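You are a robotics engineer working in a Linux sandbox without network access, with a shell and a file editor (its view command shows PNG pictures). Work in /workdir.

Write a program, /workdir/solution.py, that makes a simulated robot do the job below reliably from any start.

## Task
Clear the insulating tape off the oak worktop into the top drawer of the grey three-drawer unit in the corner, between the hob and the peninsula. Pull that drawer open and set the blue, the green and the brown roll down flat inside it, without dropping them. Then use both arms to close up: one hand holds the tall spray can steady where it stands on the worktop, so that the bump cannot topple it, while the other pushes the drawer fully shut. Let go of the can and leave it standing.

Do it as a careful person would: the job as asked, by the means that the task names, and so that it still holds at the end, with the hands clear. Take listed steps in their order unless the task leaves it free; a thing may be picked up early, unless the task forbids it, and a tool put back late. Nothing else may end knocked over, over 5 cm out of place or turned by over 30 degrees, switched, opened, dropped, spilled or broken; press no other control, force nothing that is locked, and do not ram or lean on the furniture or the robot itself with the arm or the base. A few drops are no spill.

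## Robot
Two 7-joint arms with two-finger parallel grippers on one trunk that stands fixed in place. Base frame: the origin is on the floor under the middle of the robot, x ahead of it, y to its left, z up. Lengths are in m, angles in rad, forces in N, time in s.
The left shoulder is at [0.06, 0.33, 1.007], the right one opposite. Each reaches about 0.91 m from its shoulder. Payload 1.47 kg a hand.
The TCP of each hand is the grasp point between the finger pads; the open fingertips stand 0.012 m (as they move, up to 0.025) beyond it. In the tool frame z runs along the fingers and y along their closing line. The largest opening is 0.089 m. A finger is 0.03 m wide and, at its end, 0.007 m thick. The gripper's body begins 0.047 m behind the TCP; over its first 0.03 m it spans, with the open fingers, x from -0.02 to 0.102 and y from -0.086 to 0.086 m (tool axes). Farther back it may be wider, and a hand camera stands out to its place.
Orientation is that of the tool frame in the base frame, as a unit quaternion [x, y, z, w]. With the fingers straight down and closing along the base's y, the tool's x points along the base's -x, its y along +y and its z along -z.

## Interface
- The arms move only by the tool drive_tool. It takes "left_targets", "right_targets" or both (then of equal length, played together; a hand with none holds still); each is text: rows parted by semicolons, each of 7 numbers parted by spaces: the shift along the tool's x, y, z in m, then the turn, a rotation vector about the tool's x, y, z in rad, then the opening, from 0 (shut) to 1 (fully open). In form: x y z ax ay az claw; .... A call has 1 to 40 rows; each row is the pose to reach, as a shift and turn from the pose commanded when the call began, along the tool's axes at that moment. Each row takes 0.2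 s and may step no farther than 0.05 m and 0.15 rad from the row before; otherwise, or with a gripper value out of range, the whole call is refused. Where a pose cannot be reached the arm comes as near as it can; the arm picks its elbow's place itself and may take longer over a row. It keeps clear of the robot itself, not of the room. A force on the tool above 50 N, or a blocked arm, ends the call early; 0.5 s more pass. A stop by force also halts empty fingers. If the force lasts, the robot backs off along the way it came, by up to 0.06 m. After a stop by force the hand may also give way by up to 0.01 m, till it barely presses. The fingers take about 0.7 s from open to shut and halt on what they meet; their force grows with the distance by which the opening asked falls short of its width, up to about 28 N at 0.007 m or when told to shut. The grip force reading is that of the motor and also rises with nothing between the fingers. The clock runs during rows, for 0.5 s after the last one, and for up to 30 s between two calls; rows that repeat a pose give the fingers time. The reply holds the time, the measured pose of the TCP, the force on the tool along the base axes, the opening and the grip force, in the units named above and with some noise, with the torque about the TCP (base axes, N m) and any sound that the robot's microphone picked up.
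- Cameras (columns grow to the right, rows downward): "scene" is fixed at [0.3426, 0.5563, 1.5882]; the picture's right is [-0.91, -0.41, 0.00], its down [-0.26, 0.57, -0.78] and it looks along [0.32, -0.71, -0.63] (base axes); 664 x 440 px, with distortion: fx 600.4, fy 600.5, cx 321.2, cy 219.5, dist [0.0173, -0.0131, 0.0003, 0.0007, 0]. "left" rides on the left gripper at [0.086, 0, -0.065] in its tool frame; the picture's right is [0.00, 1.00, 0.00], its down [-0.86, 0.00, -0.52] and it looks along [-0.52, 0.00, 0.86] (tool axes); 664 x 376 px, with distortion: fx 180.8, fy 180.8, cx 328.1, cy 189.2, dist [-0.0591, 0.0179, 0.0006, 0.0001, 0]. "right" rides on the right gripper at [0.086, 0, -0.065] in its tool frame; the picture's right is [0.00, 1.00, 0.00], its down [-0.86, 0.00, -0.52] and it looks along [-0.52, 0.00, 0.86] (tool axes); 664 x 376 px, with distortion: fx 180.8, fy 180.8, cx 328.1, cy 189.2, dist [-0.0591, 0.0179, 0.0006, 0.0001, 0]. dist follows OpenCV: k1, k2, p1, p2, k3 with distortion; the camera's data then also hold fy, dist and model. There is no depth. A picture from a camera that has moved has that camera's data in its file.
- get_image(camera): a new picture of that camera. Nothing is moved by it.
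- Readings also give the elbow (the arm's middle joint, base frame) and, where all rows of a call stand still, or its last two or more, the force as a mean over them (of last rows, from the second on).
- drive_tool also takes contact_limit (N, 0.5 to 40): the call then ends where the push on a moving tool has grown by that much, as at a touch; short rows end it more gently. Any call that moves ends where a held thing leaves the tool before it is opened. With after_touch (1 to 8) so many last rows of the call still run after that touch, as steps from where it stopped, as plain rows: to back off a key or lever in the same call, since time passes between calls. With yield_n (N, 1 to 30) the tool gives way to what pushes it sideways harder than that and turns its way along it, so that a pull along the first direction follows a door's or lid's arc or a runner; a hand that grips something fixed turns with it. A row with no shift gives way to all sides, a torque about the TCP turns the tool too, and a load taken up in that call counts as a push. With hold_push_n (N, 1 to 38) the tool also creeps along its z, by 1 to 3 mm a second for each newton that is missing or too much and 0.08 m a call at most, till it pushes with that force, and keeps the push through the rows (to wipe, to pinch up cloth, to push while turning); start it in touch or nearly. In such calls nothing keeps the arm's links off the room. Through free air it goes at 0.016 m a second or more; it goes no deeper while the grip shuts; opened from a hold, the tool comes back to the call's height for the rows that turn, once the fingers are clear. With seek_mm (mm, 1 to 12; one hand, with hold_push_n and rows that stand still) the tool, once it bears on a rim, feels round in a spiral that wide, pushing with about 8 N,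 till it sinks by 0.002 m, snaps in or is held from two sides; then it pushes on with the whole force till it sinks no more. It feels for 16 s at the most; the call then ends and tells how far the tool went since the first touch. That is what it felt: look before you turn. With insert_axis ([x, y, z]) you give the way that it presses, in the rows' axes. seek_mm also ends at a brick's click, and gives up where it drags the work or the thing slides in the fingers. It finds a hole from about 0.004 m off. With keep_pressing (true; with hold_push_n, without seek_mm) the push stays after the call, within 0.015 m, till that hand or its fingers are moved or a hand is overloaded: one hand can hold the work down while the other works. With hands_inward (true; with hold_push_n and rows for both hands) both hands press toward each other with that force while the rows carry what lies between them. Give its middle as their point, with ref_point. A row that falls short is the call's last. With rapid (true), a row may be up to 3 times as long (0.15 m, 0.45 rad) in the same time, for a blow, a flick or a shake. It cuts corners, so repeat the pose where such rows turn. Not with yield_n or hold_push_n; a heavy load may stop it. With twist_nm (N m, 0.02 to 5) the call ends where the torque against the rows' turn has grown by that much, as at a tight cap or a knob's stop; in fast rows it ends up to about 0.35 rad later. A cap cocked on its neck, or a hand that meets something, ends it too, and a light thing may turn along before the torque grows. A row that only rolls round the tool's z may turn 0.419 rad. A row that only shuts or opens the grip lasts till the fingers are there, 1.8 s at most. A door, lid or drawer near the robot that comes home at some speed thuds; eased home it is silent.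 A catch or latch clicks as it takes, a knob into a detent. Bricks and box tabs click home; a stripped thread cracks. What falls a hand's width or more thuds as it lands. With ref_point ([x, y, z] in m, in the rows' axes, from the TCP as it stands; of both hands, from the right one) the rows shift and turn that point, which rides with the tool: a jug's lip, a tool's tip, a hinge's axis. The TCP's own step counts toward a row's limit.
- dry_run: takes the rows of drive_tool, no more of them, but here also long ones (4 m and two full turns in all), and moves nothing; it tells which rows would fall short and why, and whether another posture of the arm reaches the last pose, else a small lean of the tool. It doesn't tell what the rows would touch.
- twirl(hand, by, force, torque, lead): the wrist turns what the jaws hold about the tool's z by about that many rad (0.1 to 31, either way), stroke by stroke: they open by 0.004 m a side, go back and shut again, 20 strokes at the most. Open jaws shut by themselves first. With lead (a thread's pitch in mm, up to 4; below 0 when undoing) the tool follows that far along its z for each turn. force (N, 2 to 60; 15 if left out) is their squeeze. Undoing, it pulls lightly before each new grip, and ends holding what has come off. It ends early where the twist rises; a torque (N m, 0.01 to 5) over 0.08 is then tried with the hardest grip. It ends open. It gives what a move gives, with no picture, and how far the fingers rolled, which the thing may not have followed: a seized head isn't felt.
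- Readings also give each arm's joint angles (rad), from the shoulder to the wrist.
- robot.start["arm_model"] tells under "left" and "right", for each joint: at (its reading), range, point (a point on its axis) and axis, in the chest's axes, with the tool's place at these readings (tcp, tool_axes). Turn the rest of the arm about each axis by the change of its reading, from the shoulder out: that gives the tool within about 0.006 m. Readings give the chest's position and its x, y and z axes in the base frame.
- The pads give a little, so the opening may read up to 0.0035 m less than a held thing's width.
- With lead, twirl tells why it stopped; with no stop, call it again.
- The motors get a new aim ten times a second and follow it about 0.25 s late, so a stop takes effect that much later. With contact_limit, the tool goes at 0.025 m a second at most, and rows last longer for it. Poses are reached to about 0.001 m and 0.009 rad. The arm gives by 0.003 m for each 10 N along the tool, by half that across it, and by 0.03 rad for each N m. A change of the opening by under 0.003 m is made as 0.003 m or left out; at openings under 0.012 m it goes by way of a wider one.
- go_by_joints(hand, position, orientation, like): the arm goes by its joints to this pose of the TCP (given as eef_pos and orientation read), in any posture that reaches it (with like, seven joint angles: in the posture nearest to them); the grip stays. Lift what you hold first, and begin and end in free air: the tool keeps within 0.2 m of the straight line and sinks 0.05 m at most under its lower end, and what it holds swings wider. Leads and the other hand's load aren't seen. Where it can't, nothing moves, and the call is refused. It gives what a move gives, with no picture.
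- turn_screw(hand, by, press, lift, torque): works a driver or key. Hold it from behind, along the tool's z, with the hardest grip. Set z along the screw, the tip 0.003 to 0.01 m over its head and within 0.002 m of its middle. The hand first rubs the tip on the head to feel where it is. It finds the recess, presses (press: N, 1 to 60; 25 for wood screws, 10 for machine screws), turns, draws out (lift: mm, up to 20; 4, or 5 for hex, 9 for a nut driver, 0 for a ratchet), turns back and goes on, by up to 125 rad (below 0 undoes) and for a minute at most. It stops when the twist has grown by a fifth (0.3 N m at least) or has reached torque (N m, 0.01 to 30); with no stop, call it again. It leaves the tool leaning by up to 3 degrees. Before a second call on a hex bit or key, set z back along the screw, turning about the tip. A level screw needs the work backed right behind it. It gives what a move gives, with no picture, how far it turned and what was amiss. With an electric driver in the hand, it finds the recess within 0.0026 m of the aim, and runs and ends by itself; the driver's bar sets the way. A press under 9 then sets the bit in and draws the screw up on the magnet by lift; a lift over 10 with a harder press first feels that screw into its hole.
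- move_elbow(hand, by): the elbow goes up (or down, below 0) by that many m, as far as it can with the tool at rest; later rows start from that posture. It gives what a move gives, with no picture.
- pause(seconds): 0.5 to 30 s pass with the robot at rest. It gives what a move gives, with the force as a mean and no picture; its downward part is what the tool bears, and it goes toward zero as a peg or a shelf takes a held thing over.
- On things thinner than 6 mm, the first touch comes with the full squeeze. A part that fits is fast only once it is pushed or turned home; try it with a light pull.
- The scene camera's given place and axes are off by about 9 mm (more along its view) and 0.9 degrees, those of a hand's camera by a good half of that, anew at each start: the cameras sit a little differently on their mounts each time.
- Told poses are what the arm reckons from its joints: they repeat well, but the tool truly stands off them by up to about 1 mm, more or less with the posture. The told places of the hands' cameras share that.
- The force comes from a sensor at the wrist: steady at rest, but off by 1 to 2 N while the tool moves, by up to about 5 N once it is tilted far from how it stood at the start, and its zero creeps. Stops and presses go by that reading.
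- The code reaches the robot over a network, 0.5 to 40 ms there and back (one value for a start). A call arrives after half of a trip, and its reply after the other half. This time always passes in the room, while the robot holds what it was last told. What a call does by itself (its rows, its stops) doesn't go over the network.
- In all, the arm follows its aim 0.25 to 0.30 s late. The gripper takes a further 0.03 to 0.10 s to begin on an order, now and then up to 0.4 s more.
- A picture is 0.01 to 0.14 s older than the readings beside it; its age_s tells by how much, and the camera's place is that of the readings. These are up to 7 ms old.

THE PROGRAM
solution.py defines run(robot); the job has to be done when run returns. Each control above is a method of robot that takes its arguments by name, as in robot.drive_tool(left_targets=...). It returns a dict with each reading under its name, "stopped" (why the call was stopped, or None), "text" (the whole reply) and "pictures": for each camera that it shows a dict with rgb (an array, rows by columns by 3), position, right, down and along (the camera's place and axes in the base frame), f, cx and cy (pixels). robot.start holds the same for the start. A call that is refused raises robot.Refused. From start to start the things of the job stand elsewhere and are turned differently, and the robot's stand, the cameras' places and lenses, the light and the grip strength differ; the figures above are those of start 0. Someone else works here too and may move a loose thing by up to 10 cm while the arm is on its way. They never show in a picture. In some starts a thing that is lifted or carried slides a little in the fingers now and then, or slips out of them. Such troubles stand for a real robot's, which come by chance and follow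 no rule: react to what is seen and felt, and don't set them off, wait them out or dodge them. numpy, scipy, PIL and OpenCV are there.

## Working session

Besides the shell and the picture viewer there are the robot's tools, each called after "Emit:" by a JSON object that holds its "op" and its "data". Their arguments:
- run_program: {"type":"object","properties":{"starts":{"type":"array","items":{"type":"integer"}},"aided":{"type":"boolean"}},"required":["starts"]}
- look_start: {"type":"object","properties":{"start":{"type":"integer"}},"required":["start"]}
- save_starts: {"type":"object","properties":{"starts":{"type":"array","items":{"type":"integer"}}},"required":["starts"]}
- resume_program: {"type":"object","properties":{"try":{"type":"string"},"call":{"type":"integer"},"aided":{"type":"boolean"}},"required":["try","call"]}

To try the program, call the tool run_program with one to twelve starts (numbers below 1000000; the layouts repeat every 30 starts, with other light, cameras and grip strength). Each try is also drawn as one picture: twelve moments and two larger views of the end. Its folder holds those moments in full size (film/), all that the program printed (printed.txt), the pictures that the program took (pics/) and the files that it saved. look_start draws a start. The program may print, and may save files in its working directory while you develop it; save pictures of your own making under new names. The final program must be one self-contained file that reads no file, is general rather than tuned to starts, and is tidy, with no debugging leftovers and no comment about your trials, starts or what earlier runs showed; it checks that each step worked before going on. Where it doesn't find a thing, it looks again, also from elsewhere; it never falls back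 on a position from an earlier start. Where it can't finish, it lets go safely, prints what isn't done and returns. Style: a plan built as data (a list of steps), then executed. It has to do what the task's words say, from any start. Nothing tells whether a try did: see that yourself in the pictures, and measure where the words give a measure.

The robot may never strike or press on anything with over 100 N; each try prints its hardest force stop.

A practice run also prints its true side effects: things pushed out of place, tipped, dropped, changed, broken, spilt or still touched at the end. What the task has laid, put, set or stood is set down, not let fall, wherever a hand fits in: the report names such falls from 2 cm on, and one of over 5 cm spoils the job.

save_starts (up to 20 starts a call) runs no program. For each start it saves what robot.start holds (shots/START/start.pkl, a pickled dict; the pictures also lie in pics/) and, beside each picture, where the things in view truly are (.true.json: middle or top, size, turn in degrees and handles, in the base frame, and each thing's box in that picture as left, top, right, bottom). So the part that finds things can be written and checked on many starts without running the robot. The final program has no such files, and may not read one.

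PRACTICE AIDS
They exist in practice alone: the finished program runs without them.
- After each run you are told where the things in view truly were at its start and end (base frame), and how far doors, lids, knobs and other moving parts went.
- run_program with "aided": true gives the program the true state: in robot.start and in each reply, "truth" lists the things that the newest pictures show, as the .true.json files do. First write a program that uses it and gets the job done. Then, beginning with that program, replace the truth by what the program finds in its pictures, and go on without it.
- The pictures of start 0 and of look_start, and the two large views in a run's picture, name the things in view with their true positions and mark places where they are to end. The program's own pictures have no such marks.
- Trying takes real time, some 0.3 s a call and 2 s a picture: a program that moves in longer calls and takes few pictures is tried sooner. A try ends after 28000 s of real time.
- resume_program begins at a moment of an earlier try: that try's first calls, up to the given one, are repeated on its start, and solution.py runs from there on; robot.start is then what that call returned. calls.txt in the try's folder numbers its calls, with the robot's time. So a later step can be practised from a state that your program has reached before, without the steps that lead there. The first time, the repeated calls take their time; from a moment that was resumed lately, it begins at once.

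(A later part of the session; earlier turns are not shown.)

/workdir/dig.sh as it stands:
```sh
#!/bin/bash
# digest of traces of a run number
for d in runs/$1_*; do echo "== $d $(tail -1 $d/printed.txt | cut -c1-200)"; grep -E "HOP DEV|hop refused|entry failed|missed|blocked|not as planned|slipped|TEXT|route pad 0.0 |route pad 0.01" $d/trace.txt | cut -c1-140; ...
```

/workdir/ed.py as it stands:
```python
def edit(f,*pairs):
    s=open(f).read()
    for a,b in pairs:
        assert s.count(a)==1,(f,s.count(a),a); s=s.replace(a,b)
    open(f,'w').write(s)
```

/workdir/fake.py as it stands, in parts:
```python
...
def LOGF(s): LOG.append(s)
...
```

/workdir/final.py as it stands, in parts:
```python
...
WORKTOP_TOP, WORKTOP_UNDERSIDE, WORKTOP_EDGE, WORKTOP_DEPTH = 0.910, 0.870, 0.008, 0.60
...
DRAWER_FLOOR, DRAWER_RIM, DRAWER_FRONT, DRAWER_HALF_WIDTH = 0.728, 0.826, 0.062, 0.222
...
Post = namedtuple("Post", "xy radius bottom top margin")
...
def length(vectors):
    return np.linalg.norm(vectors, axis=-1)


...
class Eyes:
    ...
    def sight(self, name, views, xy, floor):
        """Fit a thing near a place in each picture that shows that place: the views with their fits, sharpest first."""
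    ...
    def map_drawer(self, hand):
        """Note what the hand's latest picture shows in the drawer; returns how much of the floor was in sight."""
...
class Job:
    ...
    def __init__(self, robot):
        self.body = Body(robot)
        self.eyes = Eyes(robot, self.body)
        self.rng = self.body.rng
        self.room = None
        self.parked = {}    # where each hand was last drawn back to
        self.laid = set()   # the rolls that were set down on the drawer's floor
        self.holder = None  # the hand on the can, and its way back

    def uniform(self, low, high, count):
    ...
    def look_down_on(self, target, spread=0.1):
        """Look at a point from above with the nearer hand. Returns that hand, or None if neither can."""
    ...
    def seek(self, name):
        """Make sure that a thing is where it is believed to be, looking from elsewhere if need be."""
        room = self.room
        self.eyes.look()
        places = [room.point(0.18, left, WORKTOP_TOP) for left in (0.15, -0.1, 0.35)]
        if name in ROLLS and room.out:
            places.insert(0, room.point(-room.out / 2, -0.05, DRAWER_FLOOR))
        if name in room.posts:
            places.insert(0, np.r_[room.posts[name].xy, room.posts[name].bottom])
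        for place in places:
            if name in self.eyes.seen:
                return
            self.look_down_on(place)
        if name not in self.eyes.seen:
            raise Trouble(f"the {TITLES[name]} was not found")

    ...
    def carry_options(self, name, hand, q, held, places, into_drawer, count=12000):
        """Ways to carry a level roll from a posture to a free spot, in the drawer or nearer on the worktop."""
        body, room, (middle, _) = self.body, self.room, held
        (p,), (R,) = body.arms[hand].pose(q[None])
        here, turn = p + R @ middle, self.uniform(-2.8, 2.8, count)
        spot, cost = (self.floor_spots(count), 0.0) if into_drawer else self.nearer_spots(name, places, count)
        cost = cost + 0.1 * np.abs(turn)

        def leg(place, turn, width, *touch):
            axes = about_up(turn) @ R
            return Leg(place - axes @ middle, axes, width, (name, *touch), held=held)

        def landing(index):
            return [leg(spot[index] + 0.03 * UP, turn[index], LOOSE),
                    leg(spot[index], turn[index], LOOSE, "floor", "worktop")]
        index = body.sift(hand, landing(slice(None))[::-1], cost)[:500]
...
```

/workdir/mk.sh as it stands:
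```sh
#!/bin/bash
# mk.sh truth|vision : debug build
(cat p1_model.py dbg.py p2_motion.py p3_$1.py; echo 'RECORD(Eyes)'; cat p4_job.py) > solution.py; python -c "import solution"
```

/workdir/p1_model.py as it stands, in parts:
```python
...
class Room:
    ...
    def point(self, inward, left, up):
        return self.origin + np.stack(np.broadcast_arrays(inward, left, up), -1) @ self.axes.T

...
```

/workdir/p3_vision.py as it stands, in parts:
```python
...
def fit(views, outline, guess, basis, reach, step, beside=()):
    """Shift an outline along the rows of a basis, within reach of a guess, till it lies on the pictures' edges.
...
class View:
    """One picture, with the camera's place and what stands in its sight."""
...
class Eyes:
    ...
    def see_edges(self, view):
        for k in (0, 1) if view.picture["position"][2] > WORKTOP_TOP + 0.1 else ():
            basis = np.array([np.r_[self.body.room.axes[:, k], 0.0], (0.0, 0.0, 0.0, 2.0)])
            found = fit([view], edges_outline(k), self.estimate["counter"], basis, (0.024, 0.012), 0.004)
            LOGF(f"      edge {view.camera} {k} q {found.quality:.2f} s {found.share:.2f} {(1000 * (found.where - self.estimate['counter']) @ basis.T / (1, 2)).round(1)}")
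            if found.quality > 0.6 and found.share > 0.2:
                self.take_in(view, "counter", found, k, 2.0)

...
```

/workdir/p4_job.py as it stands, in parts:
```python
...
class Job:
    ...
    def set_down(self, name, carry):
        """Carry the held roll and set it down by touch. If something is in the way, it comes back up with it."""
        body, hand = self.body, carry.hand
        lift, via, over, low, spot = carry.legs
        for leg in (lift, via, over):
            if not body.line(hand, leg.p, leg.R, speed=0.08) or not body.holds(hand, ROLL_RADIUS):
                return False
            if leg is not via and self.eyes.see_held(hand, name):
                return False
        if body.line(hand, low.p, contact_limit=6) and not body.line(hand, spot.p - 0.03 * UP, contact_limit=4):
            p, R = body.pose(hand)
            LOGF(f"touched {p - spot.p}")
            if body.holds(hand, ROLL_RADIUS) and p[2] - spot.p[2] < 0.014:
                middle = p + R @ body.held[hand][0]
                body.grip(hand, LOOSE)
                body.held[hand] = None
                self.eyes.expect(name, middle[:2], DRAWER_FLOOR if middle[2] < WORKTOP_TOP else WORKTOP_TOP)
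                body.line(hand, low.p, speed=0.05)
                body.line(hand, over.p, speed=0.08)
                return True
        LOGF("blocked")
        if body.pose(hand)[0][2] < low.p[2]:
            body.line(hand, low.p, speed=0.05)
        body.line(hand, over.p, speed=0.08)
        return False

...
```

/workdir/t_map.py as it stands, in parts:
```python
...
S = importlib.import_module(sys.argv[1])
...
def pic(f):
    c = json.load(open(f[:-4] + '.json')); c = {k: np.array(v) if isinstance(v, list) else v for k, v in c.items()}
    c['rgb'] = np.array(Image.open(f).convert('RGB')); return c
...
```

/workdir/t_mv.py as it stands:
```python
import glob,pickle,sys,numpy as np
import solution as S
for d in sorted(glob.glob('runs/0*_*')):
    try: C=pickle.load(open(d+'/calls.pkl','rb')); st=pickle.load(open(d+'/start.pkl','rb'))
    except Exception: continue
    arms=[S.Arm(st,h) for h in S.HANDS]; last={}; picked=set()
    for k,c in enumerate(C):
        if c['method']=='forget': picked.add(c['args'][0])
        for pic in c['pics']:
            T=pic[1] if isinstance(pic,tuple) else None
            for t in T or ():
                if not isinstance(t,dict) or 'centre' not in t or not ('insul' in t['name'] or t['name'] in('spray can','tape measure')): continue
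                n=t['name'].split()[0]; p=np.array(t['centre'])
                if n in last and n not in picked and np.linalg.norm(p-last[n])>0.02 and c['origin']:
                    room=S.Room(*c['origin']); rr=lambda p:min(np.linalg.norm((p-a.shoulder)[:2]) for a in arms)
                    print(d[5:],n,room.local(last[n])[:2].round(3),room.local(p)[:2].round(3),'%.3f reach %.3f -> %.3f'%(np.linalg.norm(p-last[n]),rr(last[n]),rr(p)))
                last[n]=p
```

View /workdir/v/map.png

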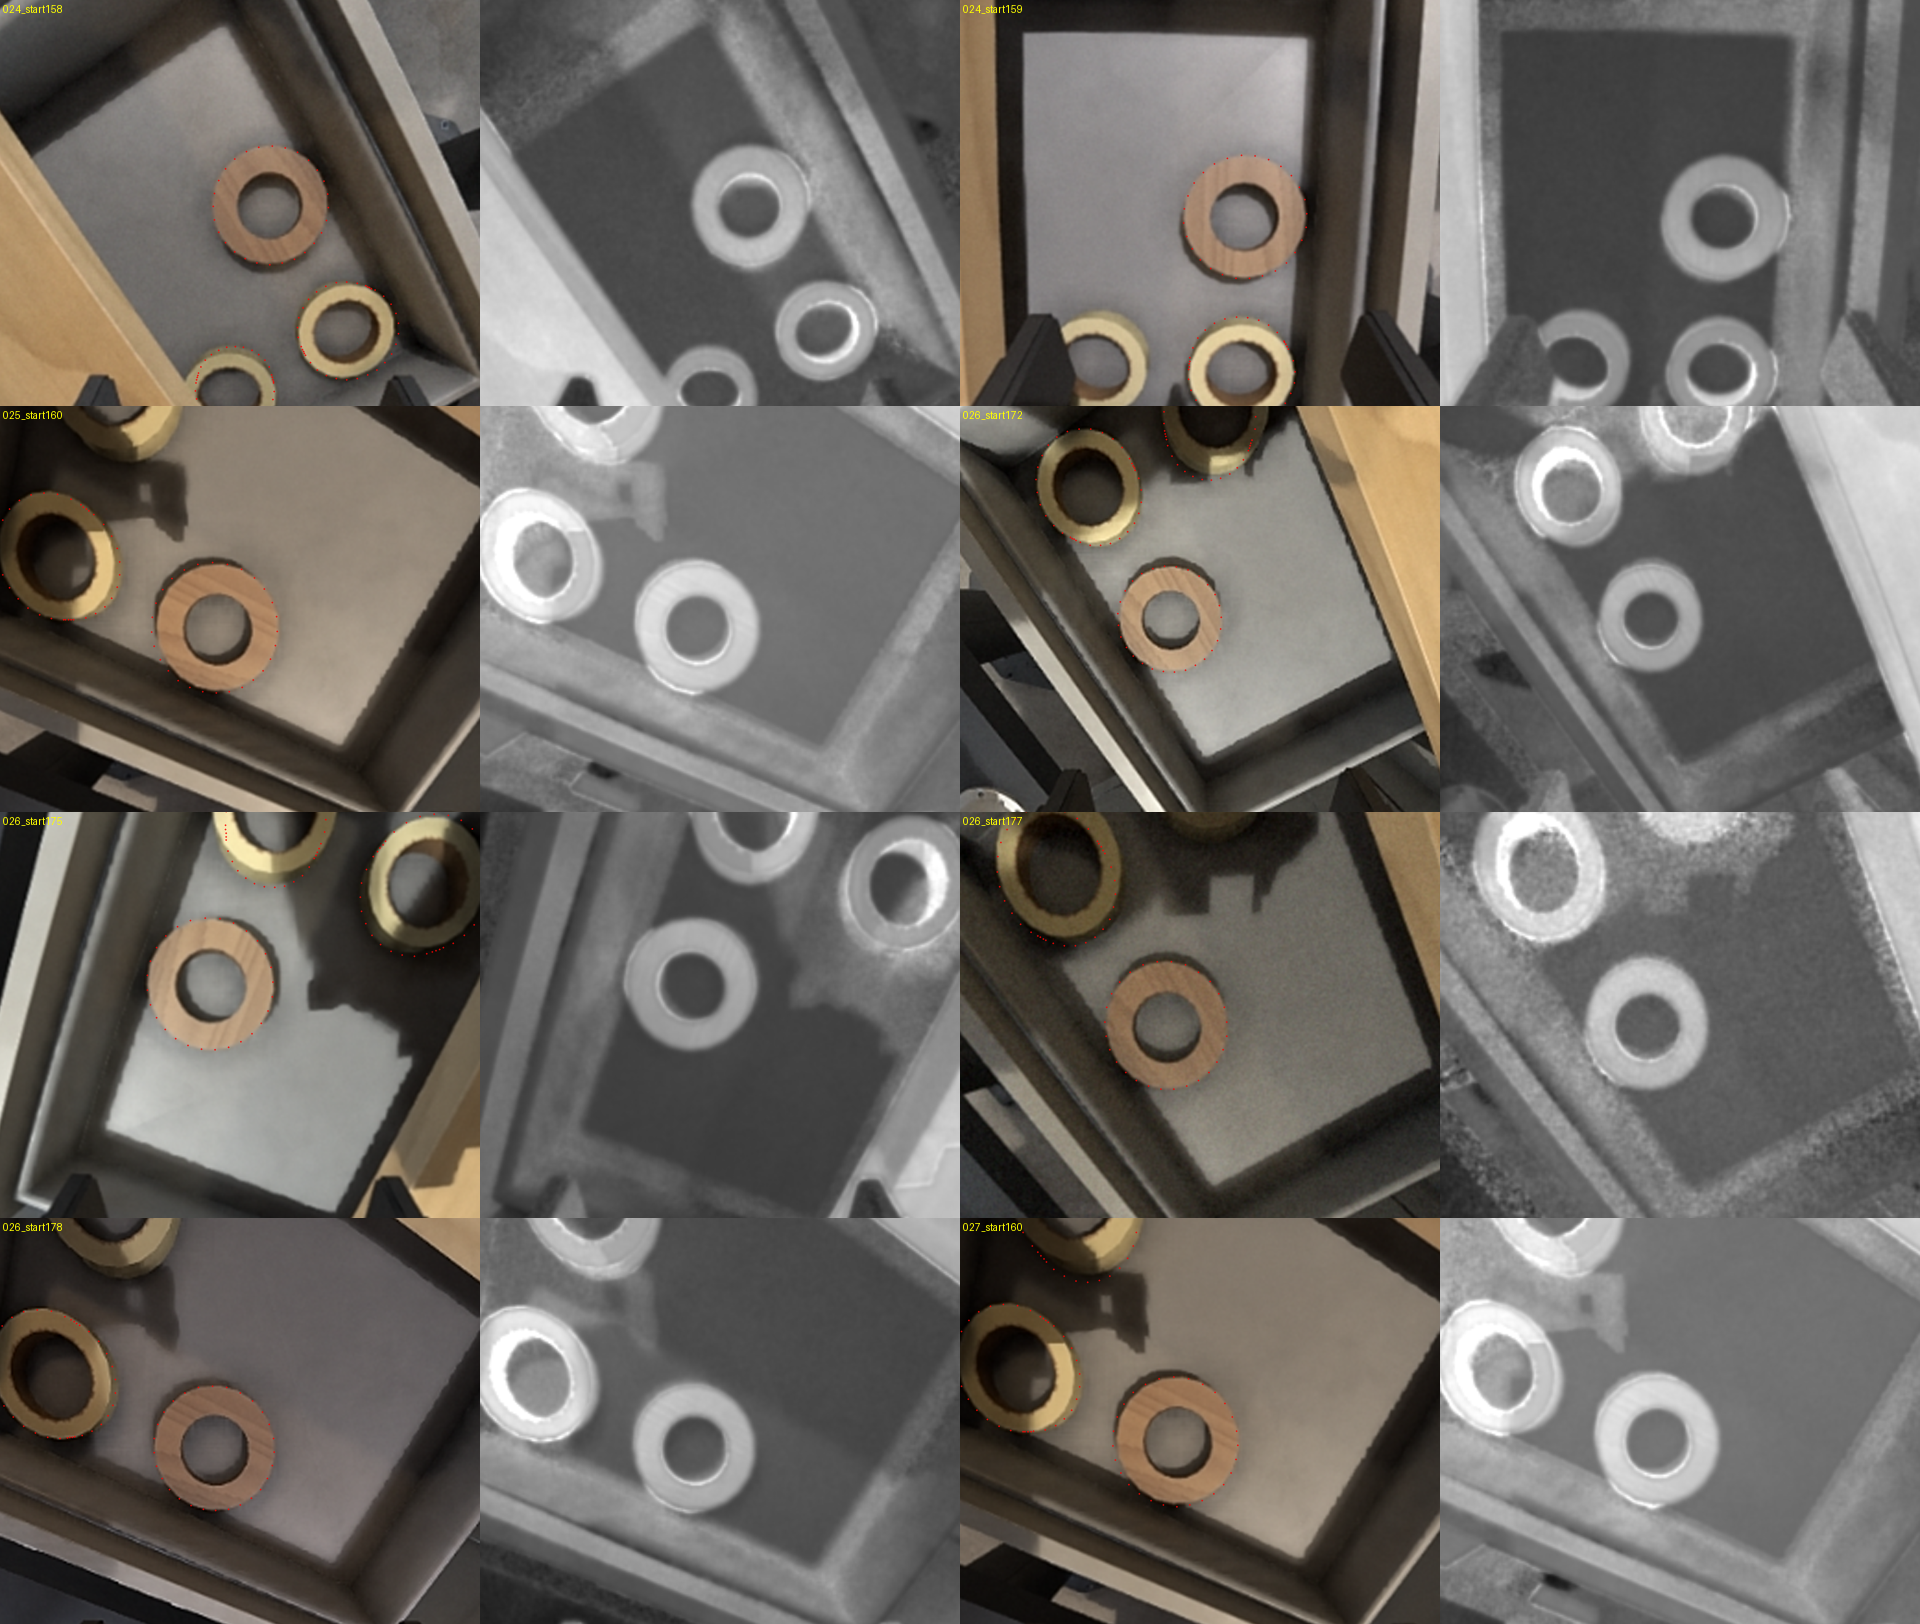

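```bash
cd /workdir && mkdir -p old/v1 && cp p1_model.py p2_motion.py p3_vision.py p4_job.py old/v1/ && sed -n 466,492p p3_vision.py && cat > t_map2.py <<'EOF'
"""Candidates per camera for the third stored roll, for several search settings."""
import sys, os
sys.argv = ['x', 'final_v1'] + sys.argv[1:]
src = open('t_map.py').read().split("    t = time.time(); e.map_drawer")[0]
src += '''
    views = [v]
    for f in fs[i:i + 3]:
        if f != chosen:
            w = S.View(f[:-4].split('_')[-1], pic(f), e); w.radii = w.radii * 0; e.see_edges(w); views.append(w)
    line = d[5:]
    for want in ((0.137, 0.159), (0.292, 0.156)):
        xy = room.point(want[0] - room.out, want[1], 0)[:2]
        for w in views:
            if w.camera != hand and w.camera != 'scene': continue
            a = S.fit([w], S.stored_outline, np.r_[xy, 0.054], np.eye(3), (0.015, 0.015, 0.012), 0.003)
            line += f" | {w.camera[0]} {np.round(1000 * (a.where[:2] - xy) @ room.axes[:2, :2]).astype(int)} r{1000 * a.where[2]:.0f} q{a.quality:.2f} s{a.share:.2f}"
    print(line)
'''
exec(src)
EOF
python t_map2.py 024 025 026 027
```

```text
    def map_drawer(self, hand):
        """Note what the hand's latest picture shows in the drawer; returns how much of the floor was in sight."""
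        view, = (view for view in self.latest if view.camera == hand)
        room, fits = self.body.room, []
        top = DRAWER_FLOOR + STORED_HEIGHT
        floor = room.point(*grid(np.linspace(0.1 - room.out, 0.0, 8), np.linspace(-0.19, 0.19, 12)).T, top)
        pixels = view.pixels(floor)
        in_sight = view.clear_sight(floor, ()) & ((pixels > 0) & (pixels < view.features["warm"].shape[::-1])).all(1)
        LOGF(f"      floor in sight {in_sight.mean():.2f}")
        for radius in (0.035, 0.047, 0.059, 0.071):
            def outline(xy, eye):
                return stored_outline(np.c_[xy, np.full(len(xy), radius)], eye)
            for xy in self.search([view], outline, DRAWER_FLOOR, 5):
                fits.append(fit([view], stored_outline, np.r_[xy, radius], np.eye(3), 0.006, 0.006))
        for found in sorted(fits, key=lambda found: -found.quality * found.share):
            xy, radius = found.where[:2], found.where[2]
            new = all(length(post.xy - xy) > post.radius + radius - 0.01
                      for post in room.posts.values() if post.bottom == DRAWER_FLOOR)
            if new and found.quality > 0.35: LOGF(f"      stored {room.local(np.r_[xy, 0])[:2].round(4)} r {radius:.4f} q {found.quality:.2f} s {found.share:.2f}")
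            if new and found.quality > 0.6 and found.share > 0.5 and radius > 0.025:
                room.posts["stored", len(room.posts)] = Post(xy, radius, DRAWER_FLOOR, top + 0.003, 0.003)
        self.floors = [WORKTOP_TOP, DRAWER_FLOOR]
        return in_sight.mean()

    def see_held(self, hand, name):
        """Whether a held roll has slid in the fingers; if so, the model of the hand's load follows it.
024_start150 | r [ 5 -1] r55 q0.84 s1.00 | s [20 11] r61 q0.49 s0.99 | r [ 5 -2] r53 q0.85 s0.76 | s [20 -4] r60 q0.46 s0.98
024_start151 | l [5 0] r56 q0.77 s1.00 | s [4 3] r56 q0.77 s1.00 | l [11  1] r57 q0.75 s0.80 | s [-5 -5] r47 q0.63 s0.94
024_start152 | l [ 2 -2] r56 q0.77 s1.00 | s [-29   0] r44 q0.56 s1.00 | l [ -1 -11] r46 q0.65 s1.00 | s [-14  10] r68 q0.40 s0.64
024_start153 | l [-4  0] r55 q0.80 s1.00 | s [20 -9] r47 q0.68 s1.00 | l [-5  1] r53 q0.86 s1.00 | s [17  1] r52 q0.80 s0.82
024_start154 | l [-5  8] r57 q0.76 s1.00 | s [-25   3] r37 q0.48 s0.61 | l [0 7] r55 q0.81 s1.00 | s [5 8] r39 q0.26 s0.44
024_start155 | r [-2  5] r56 q0.79 s1.00 | s [ -7 -14] r42 q0.77 s0.50 | r [-1  2] r53 q0.84 s1.00 | s [-10 -17] r40 q0.72 s0.54
024_start156 | l [-8  5] r55 q0.87 s1.00 | s [-16  -3] r37 q0.34 s1.00 | l [-4  4] r56 q0.78 s1.00 | s [-16   1] r37 q0.29 s0.79
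024_start157 | l [0 2] r55 q0.82 s1.00 | s [ -1 -14] r54 q0.70 s1.00 | l [3 1] r54 q0.79 s1.00 | s [ -5 -12] r52 q0.66 s1.00
024_start158 | l [0 3] r55 q0.83 s1.00 | s [ 15 -14] r44 q0.64 s1.00 | l [-10  -4] r46 q0.64 s1.00 | s [  4 -24] r45 q0.57 s1.00
024_start159 | l [-6 -1] r56 q0.77 s1.00 | s [ -7 -11] r54 q0.78 s1.00 | l [-5  1] r55 q0.59 s1.00 | s [-18 -11] r48 q0.66 s1.00
025_start160 | r [9 3] r56 q0.84 s1.00 | s [20 -7] r37 q0.60 s1.00 | r [11  6] r55 q0.81 s0.50 | s [ -6 -14] r46 q0.68 s1.00
025_start161 | r [-5  1] r56 q0.88 s1.00 | s [-20   6] r50 q0.65 s1.00 | r [-3  2] r55 q0.87 s1.00 | s [20  3] r42 q0.03 s1.00
025_start162 | l [-11   7] r58 q0.80 s1.00 | s [16 -2] r64 q0.54 s1.00 | l [-4  7] r56 q0.83 s1.00 | s [24 -4] r52 q0.76 s0.67
025_start163 | l [-6 -4] r55 q0.82 s1.00 | s [  8 -10] r50 q0.61 s0.66 | l [-4 -4] r54 q0.84 s1.00 | s [  5 -13] r43 q0.54 s0.47
025_start164 | r [  3 -11] r55 q0.78 s1.00 | s [  5 -19] r46 q0.60 s1.00 | r [  2 -11] r52 q0.84 s1.00 | s [-20 -20] r40 q0.55 s1.00
025_start165 | l [-4 -1] r55 q0.80 s1.00 | s [ 10 -15] r39 q0.75 s0.73 | l [-2 -3] r53 q0.85 s1.00 | s [ 10 -14] r38 q0.74 s0.80
025_start166 | l [1 4] r56 q0.83 s1.00 | s [ 1 10] r56 q0.78 s1.00 | l [3 2] r53 q0.83 s1.00 | s [-8  4] r46 q0.64 s1.00
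025_start167 | r [0 7] r56 q0.86 s1.00 | s [-1 16] r37 q0.49 s1.00 | r [3 5] r55 q0.88 s1.00 | s [7 0] r62 q0.16 s0.91
025_start168 | r [-5  7] r56 q0.81 s1.00 | s [ -3 -11] r55 q0.76 s1.00 | r [-2  4] r54 q0.85 s1.00 | s [-12 -18] r47 q0.69 s1.00
025_start169 | r [-1 -1] r55 q0.79 s1.00 | s [11 16] r65 q0.57 s0.82 | r [ 1 -2] r53 q0.83 s1.00 | s [17  4] r48 q0.73 s0.81
026_start170 | r [-1  8] r57 q0.79 s1.00 | s [  5 -16] r42 q0.73 s1.00 | r [3 5] r54 q0.85 s1.00 | s [ 3 -5] r54 q0.77 s0.99
026_start171 | r [-1  1] r55 q0.84 s1.00 | s [ -2 -14] r54 q0.70 s0.76 | r [1 1] r53 q0.88 s1.00 | s [-14 -20] r42 q0.52 s1.00
026_start172 | r [  3 -11] r52 q0.85 s1.00 | s [  2 -19] r63 q0.35 s1.00 | r [-13 -19] r45 q0.72 s1.00 | s [ -6 -15] r42 q0.78 s1.00
026_start173 | r [0 0] r54 q0.87 s1.00 | s [ -9 -10] r45 q0.75 s0.98 | r [-1  0] r54 q0.87 s1.00 | s [-4  3] r54 q0.78 s0.96
026_start174 | l [ 5 -2] r54 q0.78 s1.00 | s [-4 -8] r54 q0.74 s1.00 | l [2 0] r53 q0.65 s1.00 | s [-9 -5] r52 q0.65 s1.00
026_start175 | r [  8 -15] r44 q0.66 s0.90 | s [-13 -20] r46 q0.71 s1.00 | r [ 3 -2] r56 q0.74 s1.00 | s [ 15 -13] r39 q0.01 s1.00
026_start176 | r [-1 -8] r53 q0.85 s0.62 | s [ -2 -18] r53 q0.76 s0.55 | r [ -5 -10] r53 q0.86 s1.00 | s [ -2 -18] r51 q0.77 s0.60
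026_start177 | r [-8 -9] r49 q0.79 s1.00 | s [1 3] r56 q0.87 s0.99 | r [ -3 -16] r49 q0.75 s0.41 | s [-7 -4] r57 q0.76 s0.98
026_start178 | r [ 2 -2] r53 q0.87 s1.00 | s [13  2] r54 q0.83 s1.00 | r [-6 -7] r48 q0.81 s0.50 | s [16 -9] r43 q0.70 s0.98
026_start179 | l [-4  3] r56 q0.80 s1.00 | s [-5 -3] r53 q0.66 s1.00 | l [-1  1] r54 q0.75 s1.00 | s [-5 -2] r53 q0.79 s1.00
027_start160 | r [7 5] r56 q0.86 s1.00 | s [11  1] r45 q0.50 s1.00 | r [10  5] r55 q0.82 s0.50 | s [ -6 -15] r46 q0.66 s1.00
```

```bash
cd /workdir && python - <<'EOF'
from ed import edit
edit('p3_vision.py',
('''"""Note what the hand's latest picture shows in the drawer; returns how much of the floor was in sight."""''',
 '''"""Add what the hand's latest picture shows in the drawer; returns which parts of the floor were in sight."""'''),
('room, fits = self.body.room, []\n        top = DRAWER_FLOOR', 'room, fits, posts = self.body.room, [], []\n        top = DRAWER_FLOOR'),
('''            new = all(length(post.xy - xy) > post.radius + radius - 0.01
                      for post in room.posts.values() if post.bottom == DRAWER_FLOOR)
''','''            new = all(length(post.xy - xy) > post.radius + radius - 0.01 for post in posts)
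'''),
('''            if new and found.quality > 0.6 and found.share > 0.5 and radius > 0.025:
                room.posts["stored", len(room.posts)] = Post(xy, radius, DRAWER_FLOOR, top + 0.003, 0.003)
        self.floors = [WORKTOP_TOP, DRAWER_FLOOR]
        return in_sight.mean()
''','''            if new and found.quality > 0.55 and found.share > 0.45 and radius > 0.025:
                posts.append(Post(xy, radius, DRAWER_FLOOR, top + 0.003, 0.003))
                room.posts["stored", len(room.posts)] = posts[-1]
        self.floors = [WORKTOP_TOP, DRAWER_FLOOR]
        return in_sight
'''))
edit('p4_job.py',
('''        room = self.room
        for needed in (0.92, 0.85, 0.75, 0.6):
            hand = self.look_down_on(room.point((DRAWER_FRONT - room.out) / 2, -0.02, DRAWER_FLOOR), 0.05)
            if hand and self.eyes.map_drawer(hand) > needed:
                return
''','''        """Look at each half of the drawer's floor, and again if too much of it stays hidden."""
        room, in_sight = self.room, False
        for left, needed in ((0.1, 1.0), (-0.04, 0.92), (0.06, 0.8), (-0.1, 0.6)):
            hand = self.look_down_on(room.point((DRAWER_FRONT - room.out) / 2, left, DRAWER_FLOOR), 0.05)
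            if hand:
                in_sight = in_sight | self.eyes.map_drawer(hand)
            if np.mean(in_sight) > needed:
                return
'''),
('''        self.holder = None  # the hand on the can, and its way back
''','''        self.blocked = []   # the spots where something was felt to be in a roll's way
        self.holder = None  # the hand on the can, and its way back
'''),
('''        cost = cost + 0.1 * np.abs(turn)
''','''        cost = cost + 0.1 * np.abs(turn) + sum(4 * np.maximum(0, 1 - length(spot - bad) / 0.08) for bad in self.blocked)
'''),
('''        LOGF("blocked")
''','''        LOGF("blocked")
        self.blocked.append(spot.p + spot.R @ spot.held[0])
'''))
EOF
python mkfinal.py && sed -n '/def set_down/,/def carry(/p' final.py && python t_map.py final 024 025 026 027 | cut -c1-130 && cat ff.sh && sed -n 1,200p fake.py | grep -n "map_drawer" ; grep -n "map_drawer" p3_truth.py
```

```text
unused def run
1678 lines; over 120: 0
    def set_down(self, name, carry):
        """Carry the held roll and set it down by touch. If something is in the way, it comes back up with it."""
        body, hand = self.body, carry.hand
        lift, via, over, low, spot = carry.legs
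        for leg in (lift, via, over):
            if not body.line(hand, leg.p, leg.R, speed=0.08) or not body.holds(hand, ROLL_RADIUS):
                return False
            if leg is not via and self.eyes.see_held(hand, name):
                return False
        if body.line(hand, low.p, contact_limit=6) and not body.line(hand, spot.p - 0.03 * UP, contact_limit=4):
            p, R = body.pose(hand)
            if body.holds(hand, ROLL_RADIUS) and p[2] - spot.p[2] < 0.014:
                middle = p + R @ body.held[hand][0]
                body.grip(hand, LOOSE)
                body.held[hand] = None
                self.eyes.expect(name, middle[:2], DRAWER_FLOOR if middle[2] < WORKTOP_TOP else WORKTOP_TOP)
                body.line(hand, low.p, speed=0.05)
                body.line(hand, over.p, speed=0.08)
                return True
        self.blocked.append(spot.p + spot.R @ spot.held[0])
        if body.pose(hand)[0][2] < low.p[2]:
            body.line(hand, low.p, speed=0.05)
        body.line(hand, over.p, speed=0.08)
        return False

    def carry(self, name, move, places):
024_start150 063_right.png [142 158  55] [297 154  53] [146  -6  60] 1.0s 
024_start151 054_left.png [141 159  56] [304 157  57] [149  -4  63] 0.9s 
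024_start152 051_left.png [139 157  56] [291 152  51] [145  -5  59] 0.9s 
024_start153 050_left.png [133 159  55] [287 157  53] [137  -4  60] 0.9s 
024_start154 050_left.png [132 167  57] [292 162  55] [136  -2  62] 1.0s 
024_start155 053_right.png [136 164  56] [292 158  53] [142  -3  60] 0.9s 
024_start156 047_left.png [129 164  55] [288 160  56] [134  -5  60] 0.9s 
024_start157 046_left.png [137 160  55] [295 157  54] [142  -5  60] 1.0s 
024_start158 047_left.png [137 162  55] [282 153  46] [142  -1  59] 0.8s BAD
024_start159 051_left.png [131 158  56] [287 157  55] [135  -8  61] [408 -31  36] 0.8s BAD
025_start160 050_right.png [145 164  56] [149  -4  64] 0.8s BAD
025_start161 053_right.png [132 160  55] [289 158  55] [136  -5  60] 0.8s 
025_start162 047_left.png [126 166  58] [288 163  56] [131  -4  63] 0.8s 
025_start163 046_left.png [131 155  55] [288 152  53] [138 -11  60] 0.8s 
025_start164 054_right.png [140 148  55] [294 145  53] [144 -14  60] 0.9s 
025_start165 050_left.png [133 158  55] [290 153  53] [138  -7  60] 0.8s 
025_start166 051_left.png [138 163  56] [295 158  53] [143  -4  60] 0.8s 
025_start167 055_right.png [137 166  56] [295 161  55] [141   0  60] 0.8s 
025_start168 060_right.png [132 166  56] [291 161  54] [137  -2  61] 0.8s 
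025_start169 055_right.png [136 158  55] [293 154  53] [141  -8  60] 0.8s 
026_start170 049_right.png [136 167  57] [295 161  54] [142  -2  61] 0.8s 
026_start171 059_right.png [136 160  54] [293 157  53] [143  -4  60] 0.7s 
026_start172 057_right.png [140 148  52] [279 137  46] [144 -11  59] 0.7s BAD
026_start173 049_right.png [137 159  54] [291 156  54] [140  -5  60] 0.8s 
026_start174 052_left.png [141 157  54] [294 156  53] [145  -3  59] 0.8s 
026_start175 056_right.png [145 144  44] [295 154  56] [142  -6  59] 0.8s BAD
026_start176 054_right.png [135 151  53] [287 146  53] [138 -10  60] 0.8s 
026_start177 055_right.png [129 148  49] [143 -11  60] 0.9s BAD
026_start178 050_right.png [139 157  53] [286 149  48] [143  -7  59] 0.9s BAD
026_start179 046_left.png [133 162  56] [291 156  54] [139  -2  63] 0.9s 
027_start160 051_right.png [145 164  56] [293 156  50] [148  -5  64] 0.9s BAD
8 bad of 31
#!/bin/bash
# ff.sh mode seed : all layouts on two processes
(python fake.py $1 $2 $(seq 0 2 29) > v/f1.txt 2>&1 & python fake.py $1 $2 $(seq 1 2 29) > v/f2.txt 2>&1; wait); cat v/f1.txt v/f2.txt | sed 's/ out 0.000//; s/can gap 0.0[01][0-9]  *//'
40:    def map_drawer(self, hand):
```

```bash
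cd /workdir && ./mk.sh vision
```

```text
(no output)
```

Emit:
{"op": "run_program", "data": {"starts": [158,159,160,172,175,177,178], "aided": true}}

```text
start 158: the program ran to its end; ended at 279 s after 194 calls; force stops 0; side effects: none; picture: runs/028_start158/film.png
truly, at the start (base frame, m): upper corner drawer middle [0.687, 0.461, 0.756], slid to 0.0 (shut 0.0, open 0.42); blue insulating tape middle [0.543, 0.641, 0.919], turned -112.0 degrees; green insulating tape middle [0.61, 0.572, 0.919], turned -117.0 degrees; brown insulating tape middle [0.742, 0.432, 0.919], turned -174.0 degrees; spray can middle [0.614, 0.698, 0.999], turned -136.0 degrees; lid middle [0.614, 0.698, 1.083], turned -136.0 degrees
truly, at the end (base frame, m): upper corner drawer middle [0.687, 0.461, 0.756], slid to 0.0 (shut 0.0, open 0.42); spray can middle [0.615, 0.698, 0.999], turned -136.0 degrees; lid middle [0.615, 0.698, 1.083], turned -136.0 degrees
truly, parts that move: upper corner drawer slides from 0 (shut) to 420 (open) mm: 0 at the start, 0 to 262.8 on the way, 0 at the end; medium corner drawer slides from 0 (shut) to 420 (open) mm: 0 at the start, 0 to 0 on the way, 0 at the end; narrow peninsula cupboard door turns from 0 (shut) to 88 (open) degrees: 0 at the start, 0 to 0 on the way, 0 at the end
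Done.

start 159: the program ran to its end; ended at 261 s after 189 calls; force stops 0; side effects: none; picture: runs/028_start159/film.png
truly, at the start (base frame, m): upper corner drawer middle [0.793, 0.425, 0.756], slid to 0.0 (shut 0.0, open 0.42); blue insulating tape middle [0.651, 0.591, 0.919], turned 43.0 degrees; green insulating tape middle [0.745, 0.526, 0.919], turned -70.0 degrees; brown insulating tape middle [0.851, 0.405, 0.919], turned 84.0 degrees; spray can middle [0.486, 0.619, 0.999], turned 91.0 degrees; lid middle [0.486, 0.619, 1.083], turned 91.0 degrees; hob zone four key middle [0.265, 0.795, 0.915], slid to -0.0 (shut 0.0, open 0.002)
truly, at the end (base frame, m): upper corner drawer middle [0.793, 0.425, 0.756], slid to 0.0 (shut 0.0, open 0.42); spray can middle [0.486, 0.619, 0.999], turned 91.0 degrees; lid middle [0.486, 0.619, 1.083], turned 91.0 degrees
truly, parts that move: upper corner drawer slides from 0 (shut) to 420 (open) mm: 0 at the start, 0 to 299.4 on the way, 0 at the end; hob zone four key slides from 0 (shut) to 2 (open) mm: -0 at the start, -0 to -0 on the way, -0 at the end; hob zone two key slides from 0 (shut) to 2 (open) mm: -0 at the start, -0 to -0 on the way, -0 at the end; medium corner drawer slides from 0 (shut) to 420 (open) mm: 0 at the start, 0 to 0 on the way, 0 at the end; narrow peninsula cupboard door turns from 0 (shut) to 88 (open) degrees: 0 at the start, 0 to 0 on the way, 0 at the end; hob zone three key slides from 0 (shut) to 2 (open) mm: -0 at the start, -0 to -0 on the way, -0 at the end
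Done.

start 160: the program ran to its end; ended at 259 s after 188 calls; force stops 0; side effects: none; picture: runs/028_start160/film.png
truly, at the start (base frame, m): upper corner drawer middle [0.811, -0.21, 0.756], slid to 0.0 (shut 0.0, open 0.42); blue insulating tape middle [0.868, 0.0, 0.919], turned 180.0 degrees; green insulating tape middle [0.869, -0.099, 0.92], turned -155.0 degrees; brown insulating tape middle [0.849, -0.231, 0.919], turned -35.0 degrees; spray can middle [0.933, 0.174, 0.999], turned 59.0 degrees
truly, at the end (base frame, m): upper corner drawer middle [0.811, -0.21, 0.756], slid to 0.0 (shut 0.0, open 0.42); spray can middle [0.933, 0.173, 0.999], turned 58.0 degrees
truly, parts that move: upper corner drawer slides from 0 (shut) to 420 (open) mm: 0 at the start, 0 to 293.8 on the way, 0 at the end; medium corner drawer slides from 0 (shut) to 420 (open) mm: 0 at the start, 0 to 0 on the way, 0 at the end; narrow peninsula cupboard door turns from 0 (shut) to 88 (open) degrees: 0 at the start, 0 to 0 on the way, 0 at the end; hob zone four key slides from 0 (shut) to 2 (open) mm: -0 at the start, -0 to -0 on the way, -0 at the end; hob zone three key slides from 0 (shut) to 2 (open) mm: -0 at the start, -0 to -0 on the way, -0 at the end; hob zone two key slides from 0 (shut) to 2 (open) mm: -0 at the start, -0 to -0 on the way, -0 at the end; hob zone one key slides from 0 (shut) to 2 (open) mm: -0 at the start, -0 to -0 on the way, -0 at the end
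Done.

start 172: the program ran to its end; ended at 335 s after 228 calls; force stops 0; side effects: none; picture: runs/028_start172/film.png
truly, at the start (base frame, m): upper corner drawer middle [0.811, -0.21, 0.756], slid to 0.0 (shut 0.0, open 0.42); blue insulating tape middle [0.868, -0.027, 0.919], turned 110.0 degrees; green insulating tape middle [0.85, -0.117, 0.92], turned 180.0 degrees; brown insulating tape middle [0.858, -0.229, 0.919], turned -114.0 degrees; spray can middle [0.645, -0.101, 0.999], turned -141.0 degrees; lid middle [0.645, -0.101, 1.083], turned -141.0 degrees
truly, at the end (base frame, m): upper corner drawer middle [0.811, -0.21, 0.756], slid to 0.0 (shut 0.0, open 0.42); spray can middle [0.645, -0.101, 0.999], turned -142.0 degrees
truly, parts that move: upper corner drawer slides from 0 (shut) to 420 (open) mm: 0 at the start, 0 to 293.5 on the way, 0 at the end; hob zone four key slides from 0 (shut) to 2 (open) mm: -0 at the start, -0 to -0 on the way, -0 at the end; hob zone three key slides from 0 (shut) to 2 (open) mm: -0 at the start, -0 to -0 on the way, -0 at the end; hob zone two key slides from 0 (shut) to 2 (open) mm: -0 at the start, -0 to -0 on the way, -0 at the end; hob zone one key slides from 0 (shut) to 2 (open) mm: -0 at the start, -0 to -0 on the way, -0 at the end; medium corner drawer slides from 0 (shut) to 420 (open) mm: 0 at the start, 0 to 0 on the way, 0 at the end; narrow peninsula cupboard door turns from 0 (shut) to 88 (open) degrees: 0 at the start, 0 to 0 on the way, 0 at the end
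Done.

start 175: the program ran to its end; ended at 264 s after 197 calls; force stops 0; side effects: none; picture: runs/028_start175/film.png
truly, at the start (base frame, m): upper corner drawer middle [0.761, -0.26, 0.756], slid to 0.0 (shut 0.0, open 0.42); blue insulating tape middle [0.82, -0.058, 0.919], turned 106.0 degrees; green insulating tape middle [0.801, -0.157, 0.919], turned -70.0 degrees; brown insulating tape middle [0.817, -0.316, 0.919], turned -33.0 degrees; spray can middle [0.69, 0.108, 0.999], turned 33.0 degrees; lid middle [0.69, 0.108, 1.083], turned 33.0 degrees
truly, at the end (base frame, m): upper corner drawer middle [0.761, -0.26, 0.756], slid to -0.0 (shut 0.0, open 0.42); spray can middle [0.69, 0.108, 0.999], turned 33.0 degrees
truly, parts that move: upper corner drawer slides from 0 (shut) to 420 (open) mm: 0 at the start, 0 to 294.4 on the way, -0 at the end; hob zone four key slides from 0 (shut) to 2 (open) mm: -0 at the start, -0 to -0 on the way, -0 at the end; medium corner drawer slides from 0 (shut) to 420 (open) mm: 0 at the start, 0 to 0 on the way, 0 at the end; narrow peninsula cupboard door turns from 0 (shut) to 88 (open) degrees: 0 at the start, 0 to 0 on the way, 0 at the end; hob zone three key slides from 0 (shut) to 2 (open) mm: -0 at the start, -0 to -0 on the way, -0 at the end; hob zone two key slides from 0 (shut) to 2 (open) mm: -0 at the start, -0 to -0 on the way, -0 at the end; hob zone one key slides from 0 (shut) to 2 (open) mm: -0 at the start, -0 to -0 on the way, -0 at the end; upper pan drawer slides from 0 (shut) to 420 (open) mm: 0 at the start, 0 to 0 on the way, 0 at the end
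Done.

start 177: the program ran to its end; ended at 252 s after 189 calls; force stops 0; side effects: none; picture: runs/028_start177/film.png
truly, at the start (base frame, m): upper corner drawer middle [0.811, -0.21, 0.756], slid to 0.0 (shut 0.0, open 0.42); blue insulating tape middle [0.837, 0.0, 0.919], turned 180.0 degrees; green insulating tape middle [0.845, -0.11, 0.919], turned -46.0 degrees; brown insulating tape middle [0.84, -0.231, 0.919], turned -51.0 degrees; spray can middle [0.765, 0.16, 0.999], turned -114.0 degrees; lid middle [0.765, 0.16, 1.083], turned -114.0 degrees
truly, at the end (base frame, m): upper corner drawer middle [0.811, -0.21, 0.756], slid to 0.0 (shut 0.0, open 0.42); spray can middle [0.765, 0.159, 0.999], turned -114.0 degrees
truly, parts that move: upper corner drawer slides from 0 (shut) to 420 (open) mm: 0 at the start, 0 to 293.6 on the way, 0 at the end; medium corner drawer slides from 0 (shut) to 420 (open) mm: 0 at the start, 0 to 0 on the way, 0 at the end; hob zone four key slides from 0 (shut) to 2 (open) mm: -0 at the start, -0 to -0 on the way, -0 at the end; narrow peninsula cupboard door turns from 0 (shut) to 88 (open) degrees: 0 at the start, 0 to 0 on the way, 0 at the end; hob zone three key slides from 0 (shut) to 2 (open) mm: -0 at the start, -0 to -0 on the way, -0 at the end; hob zone two key slides from 0 (shut) to 2 (open) mm: -0 at the start, -0 to -0 on the way, -0 at the end; hob zone one key slides from 0 (shut) to 2 (open) mm: -0 at the start, -0 to -0 on the way, -0 at the end
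Done.

start 178: the program ran to its end; ended at 274 s after 197 calls; force stops 0; side effects: none; picture: runs/028_start178/film.png
truly, at the start (base frame, m): upper corner drawer middle [0.761, -0.16, 0.756], slid to 0.0 (shut 0.0, open 0.42); blue insulating tape middle [0.78, 0.05, 0.919], turned 110.0 degrees; green insulating tape middle [0.8, -0.099, 0.92], turned 180.0 degrees; brown insulating tape middle [0.778, -0.203, 0.919], turned -109.0 degrees; spray can middle [0.887, 0.212, 0.999], turned -46.0 degrees
truly, at the end (base frame, m): upper corner drawer middle [0.761, -0.16, 0.756], slid to 0.0 (shut 0.0, open 0.42); spray can middle [0.887, 0.212, 0.999], turned -46.0 degrees; hob zone four key middle [0.65, 0.475, 0.915], slid to -0.0 (shut 0.0, open 0.002); hob zone three key middle [0.65, 0.525, 0.915], slid to -0.0 (shut 0.0, open 0.002)
truly, parts that move: upper corner drawer slides from 0 (shut) to 420 (open) mm: 0 at the start, 0 to 293.8 on the way, 0 at the end; hob zone four key slides from 0 (shut) to 2 (open) mm: -0 at the start, -0 to -0 on the way, -0 at the end; medium corner drawer slides from 0 (shut) to 420 (open) mm: 0 at the start, 0 to 0 on the way, 0 at the end; hob zone three key slides from 0 (shut) to 2 (open) mm: -0 at the start, -0 to -0 on the way, -0 at the end; hob zone two key slides from 0 (shut) to 2 (open) mm: -0 at the start, -0 to -0 on the way, -0 at the end; hob zone one key slides from 0 (shut) to 2 (open) mm: -0 at the start, -0 to -0 on the way, -0 at the end; narrow peninsula cupboard door turns from 0 (shut) to 88 (open) degrees: 0 at the start, 0 to 0 on the way, 0 at the end
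Done.
```

```bash
cd /workdir && ./dig.sh 028; for d in runs/028_*; do echo $d; grep -E "stored|floor in sight" $d/trace.txt | awk '{q=$(NF-2); s=$NF; if ($0 ~ /floor/ || (q>0.55 && s>0.45)) print}' | cut -c14-90; done; python t_mv.py 028 2>&1 | tail -12; cat inject2.py
```

```text
== runs/028_start158 Done.
== runs/028_start159 Done.
[   56] entry failed
== runs/028_start160 Done.
== runs/028_start172 Done.
== runs/028_start175 Done.
[  396] entry failed
[  398] route pad 0.01 ends [0.03  0.017] nodes 3
== runs/028_start177 Done.
[  385] route pad 0.01 ends [0.03  0.025] nodes 3
== runs/028_start178 Done.
[  411] entry failed
runs/028_start158
 floor in sight 0.88
 stored [-0.1319  0.1576] r 0.0564 q 0.86 s 1.00
 stored [-0.1267 -0.0019] r 0.0609 q 0.74 s 1.00
 stored [0.0163 0.1602] r 0.0470 q 0.68 s 1.00
 floor in sight 1.00
 stored [-0.1312  0.1589] r 0.0549 q 0.82 s 1.00
 stored [-0.1266 -0.0083] r 0.0601 q 0.74 s 1.00
 stored [0.0249 0.1542] r 0.0530 q 0.73 s 0.62
runs/028_start159
 floor in sight 0.92
 stored [-0.0118  0.1547] r 0.0541 q 0.83 s 1.00
 stored [-0.1661  0.1558] r 0.0556 q 0.78 s 1.00
 stored [-0.1593 -0.0034] r 0.0616 q 0.68 s 1.00
 stored [0.1047 0.1943] r 0.0387 q 0.57 s 0.47
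 floor in sight 0.94
 stored [-0.1667  0.155 ] r 0.0553 q 0.79 s 1.00
 stored [-0.1622 -0.0074] r 0.0601 q 0.69 s 1.00
 stored [-0.0129  0.1542] r 0.0530 q 0.77 s 0.66
runs/028_start160
 floor in sight 0.95
 stored [-0.164   0.1559] r 0.0560 q 0.86 s 1.00
 stored [-0.0097  0.1539] r 0.0545 q 0.85 s 1.00
 stored [-0.1595 -0.0056] r 0.0612 q 0.69 s 1.00
 floor in sight 0.98
 stored [-0.0093  0.154 ] r 0.0530 q 0.83 s 1.00
 stored [-0.1652  0.1608] r 0.0564 q 0.80 s 0.89
 stored [-0.158  -0.0076] r 0.0605 q 0.71 s 1.00
runs/028_start172
 floor in sight 0.99
 stored [-0.0096  0.1531] r 0.0537 q 0.87 s 1.00
 stored [-0.1631  0.157 ] r 0.0564 q 0.81 s 1.00
 stored [-0.1586 -0.0037] r 0.0612 q 0.69 s 1.00
 floor in sight 0.98
 stored [-0.0081  0.1559] r 0.0530 q 0.85 s 1.00
 stored [-0.1582 -0.0051] r 0.0605 q 0.73 s 1.00
 stored [-0.1625  0.1594] r 0.0552 q 0.78 s 0.86
runs/028_start175
 floor in sight 1.00
 stored [-0.1617  0.157 ] r 0.0560 q 0.83 s 1.00
 stored [-0.0059  0.154 ] r 0.0545 q 0.83 s 1.00
 stored [-0.1562 -0.0066] r 0.0601 q 0.69 s 1.00
 floor in sight 0.94
 stored [-0.1566 -0.0078] r 0.0597 q 0.70 s 1.00
 stored [-0.0105  0.1447] r 0.0432 q 0.68 s 1.00
 stored [-0.161   0.1573] r 0.0553 q 0.86 s 0.59
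runs/028_start177
 floor in sight 0.98
 stored [-0.0065  0.1536] r 0.0537 q 0.89 s 1.00
 stored [-0.162   0.1549] r 0.0556 q 0.87 s 1.00
 stored [-0.1566 -0.0053] r 0.0605 q 0.68 s 1.00
 floor in sight 0.88
 stored [-0.1565 -0.0087] r 0.0597 q 0.78 s 1.00
 stored [-0.1621  0.1546] r 0.0541 q 0.88 s 0.73
runs/028_start178
 floor in sight 1.00
 stored [-0.0064  0.157 ] r 0.0541 q 0.88 s 1.00
 stored [-0.1635  0.1592] r 0.0560 q 0.86 s 1.00
 stored [-0.1568 -0.0035] r 0.0594 q 0.69 s 1.00
 floor in sight 1.00
 stored [-0.0079  0.155 ] r 0.0530 q 0.86 s 1.00
 stored [-0.1572 -0.0059] r 0.0597 q 0.75 s 1.00
 stored [-0.1617  0.1602] r 0.0556 q 0.82 s 0.86
016_start84 blue [0.242 0.209] [0.335 0.212] 0.093 reach 0.658 -> 0.745
017_start95 blue [0.24  0.228] [0.314 0.246] 0.076 reach 0.820 -> 0.885
018_start101 blue [0.24  0.224] [0.176 0.155] 0.094 reach 0.830 -> 0.747
018_start131 blue [0.239 0.225] [0.274 0.213] 0.037 reach 0.830 -> 0.859
021_start66 blue [0.264 0.221] [0.339 0.241] 0.078 reach 0.565 -> 0.631
021_start71 brown [ 0.254 -0.05 ] [ 0.154 -0.043] 0.100 reach 0.790 -> 0.690
021_start75 green [0.274 0.109] [0.308 0.147] 0.051 reach 0.709 -> 0.726
021_start93 blue [0.268 0.206] [0.258 0.294] 0.088 reach 0.592 -> 0.552
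021_start97 blue [0.274 0.215] [0.221 0.196] 0.055 reach 0.623 -> 0.580
022_start103 green [0.23  0.098] [0.151 0.119] 0.082 reach 0.650 -> 0.569
022_start104 blue [0.26  0.201] [0.32  0.176] 0.065 reach 0.794 -> 0.843
022_start109 blue [0.272 0.215] [0.225 0.278] 0.079 reach 0.810 -> 0.776

_pick = Job.pick
_rng2 = np.random.default_rng()
def _offset_pick(self, name, move):
    body, hand = self.body, move.hand
    _grip = body.grip
    def grip(h, width, *a, **k):
        if width == 0:
            p, R = body.aims[h]
            ahead = np.cross(R[:, 1], UP)
            d = _rng2.uniform(-0.011, 0.011) * ahead + _rng2.uniform(0.003, 0.009) * UP
            LOGF(f"INJECT {1000 * d @ ahead:.1f} {1000 * d[2]:.1f}")
            grip.nominal = (p, R)
            body.line(h, p + d, contact_limit=5)
        return _grip(h, width, *a, **k)
    body.grip = grip
    post = self.room.posts[name]
    try:
        ok = _pick(self, name, move)
    finally:
        del body.grip
    if ok:
        post = _last["post"]
        p, R = grip.nominal
        body.held[hand] = ((np.r_[post.xy, post.bottom + ROLL_HEIGHT / 2] - p) @ R * (1, 0, 1), R.T)
    return ok
_last = {}
_held_pose = Job.held_pose
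def _spy(self, name, p, R):
    _last["post"] = self.room.posts[name]
    return _held_pose(self, name, p, R)
Job.held_pose = _spy
Job.pick = _offset_pick
```

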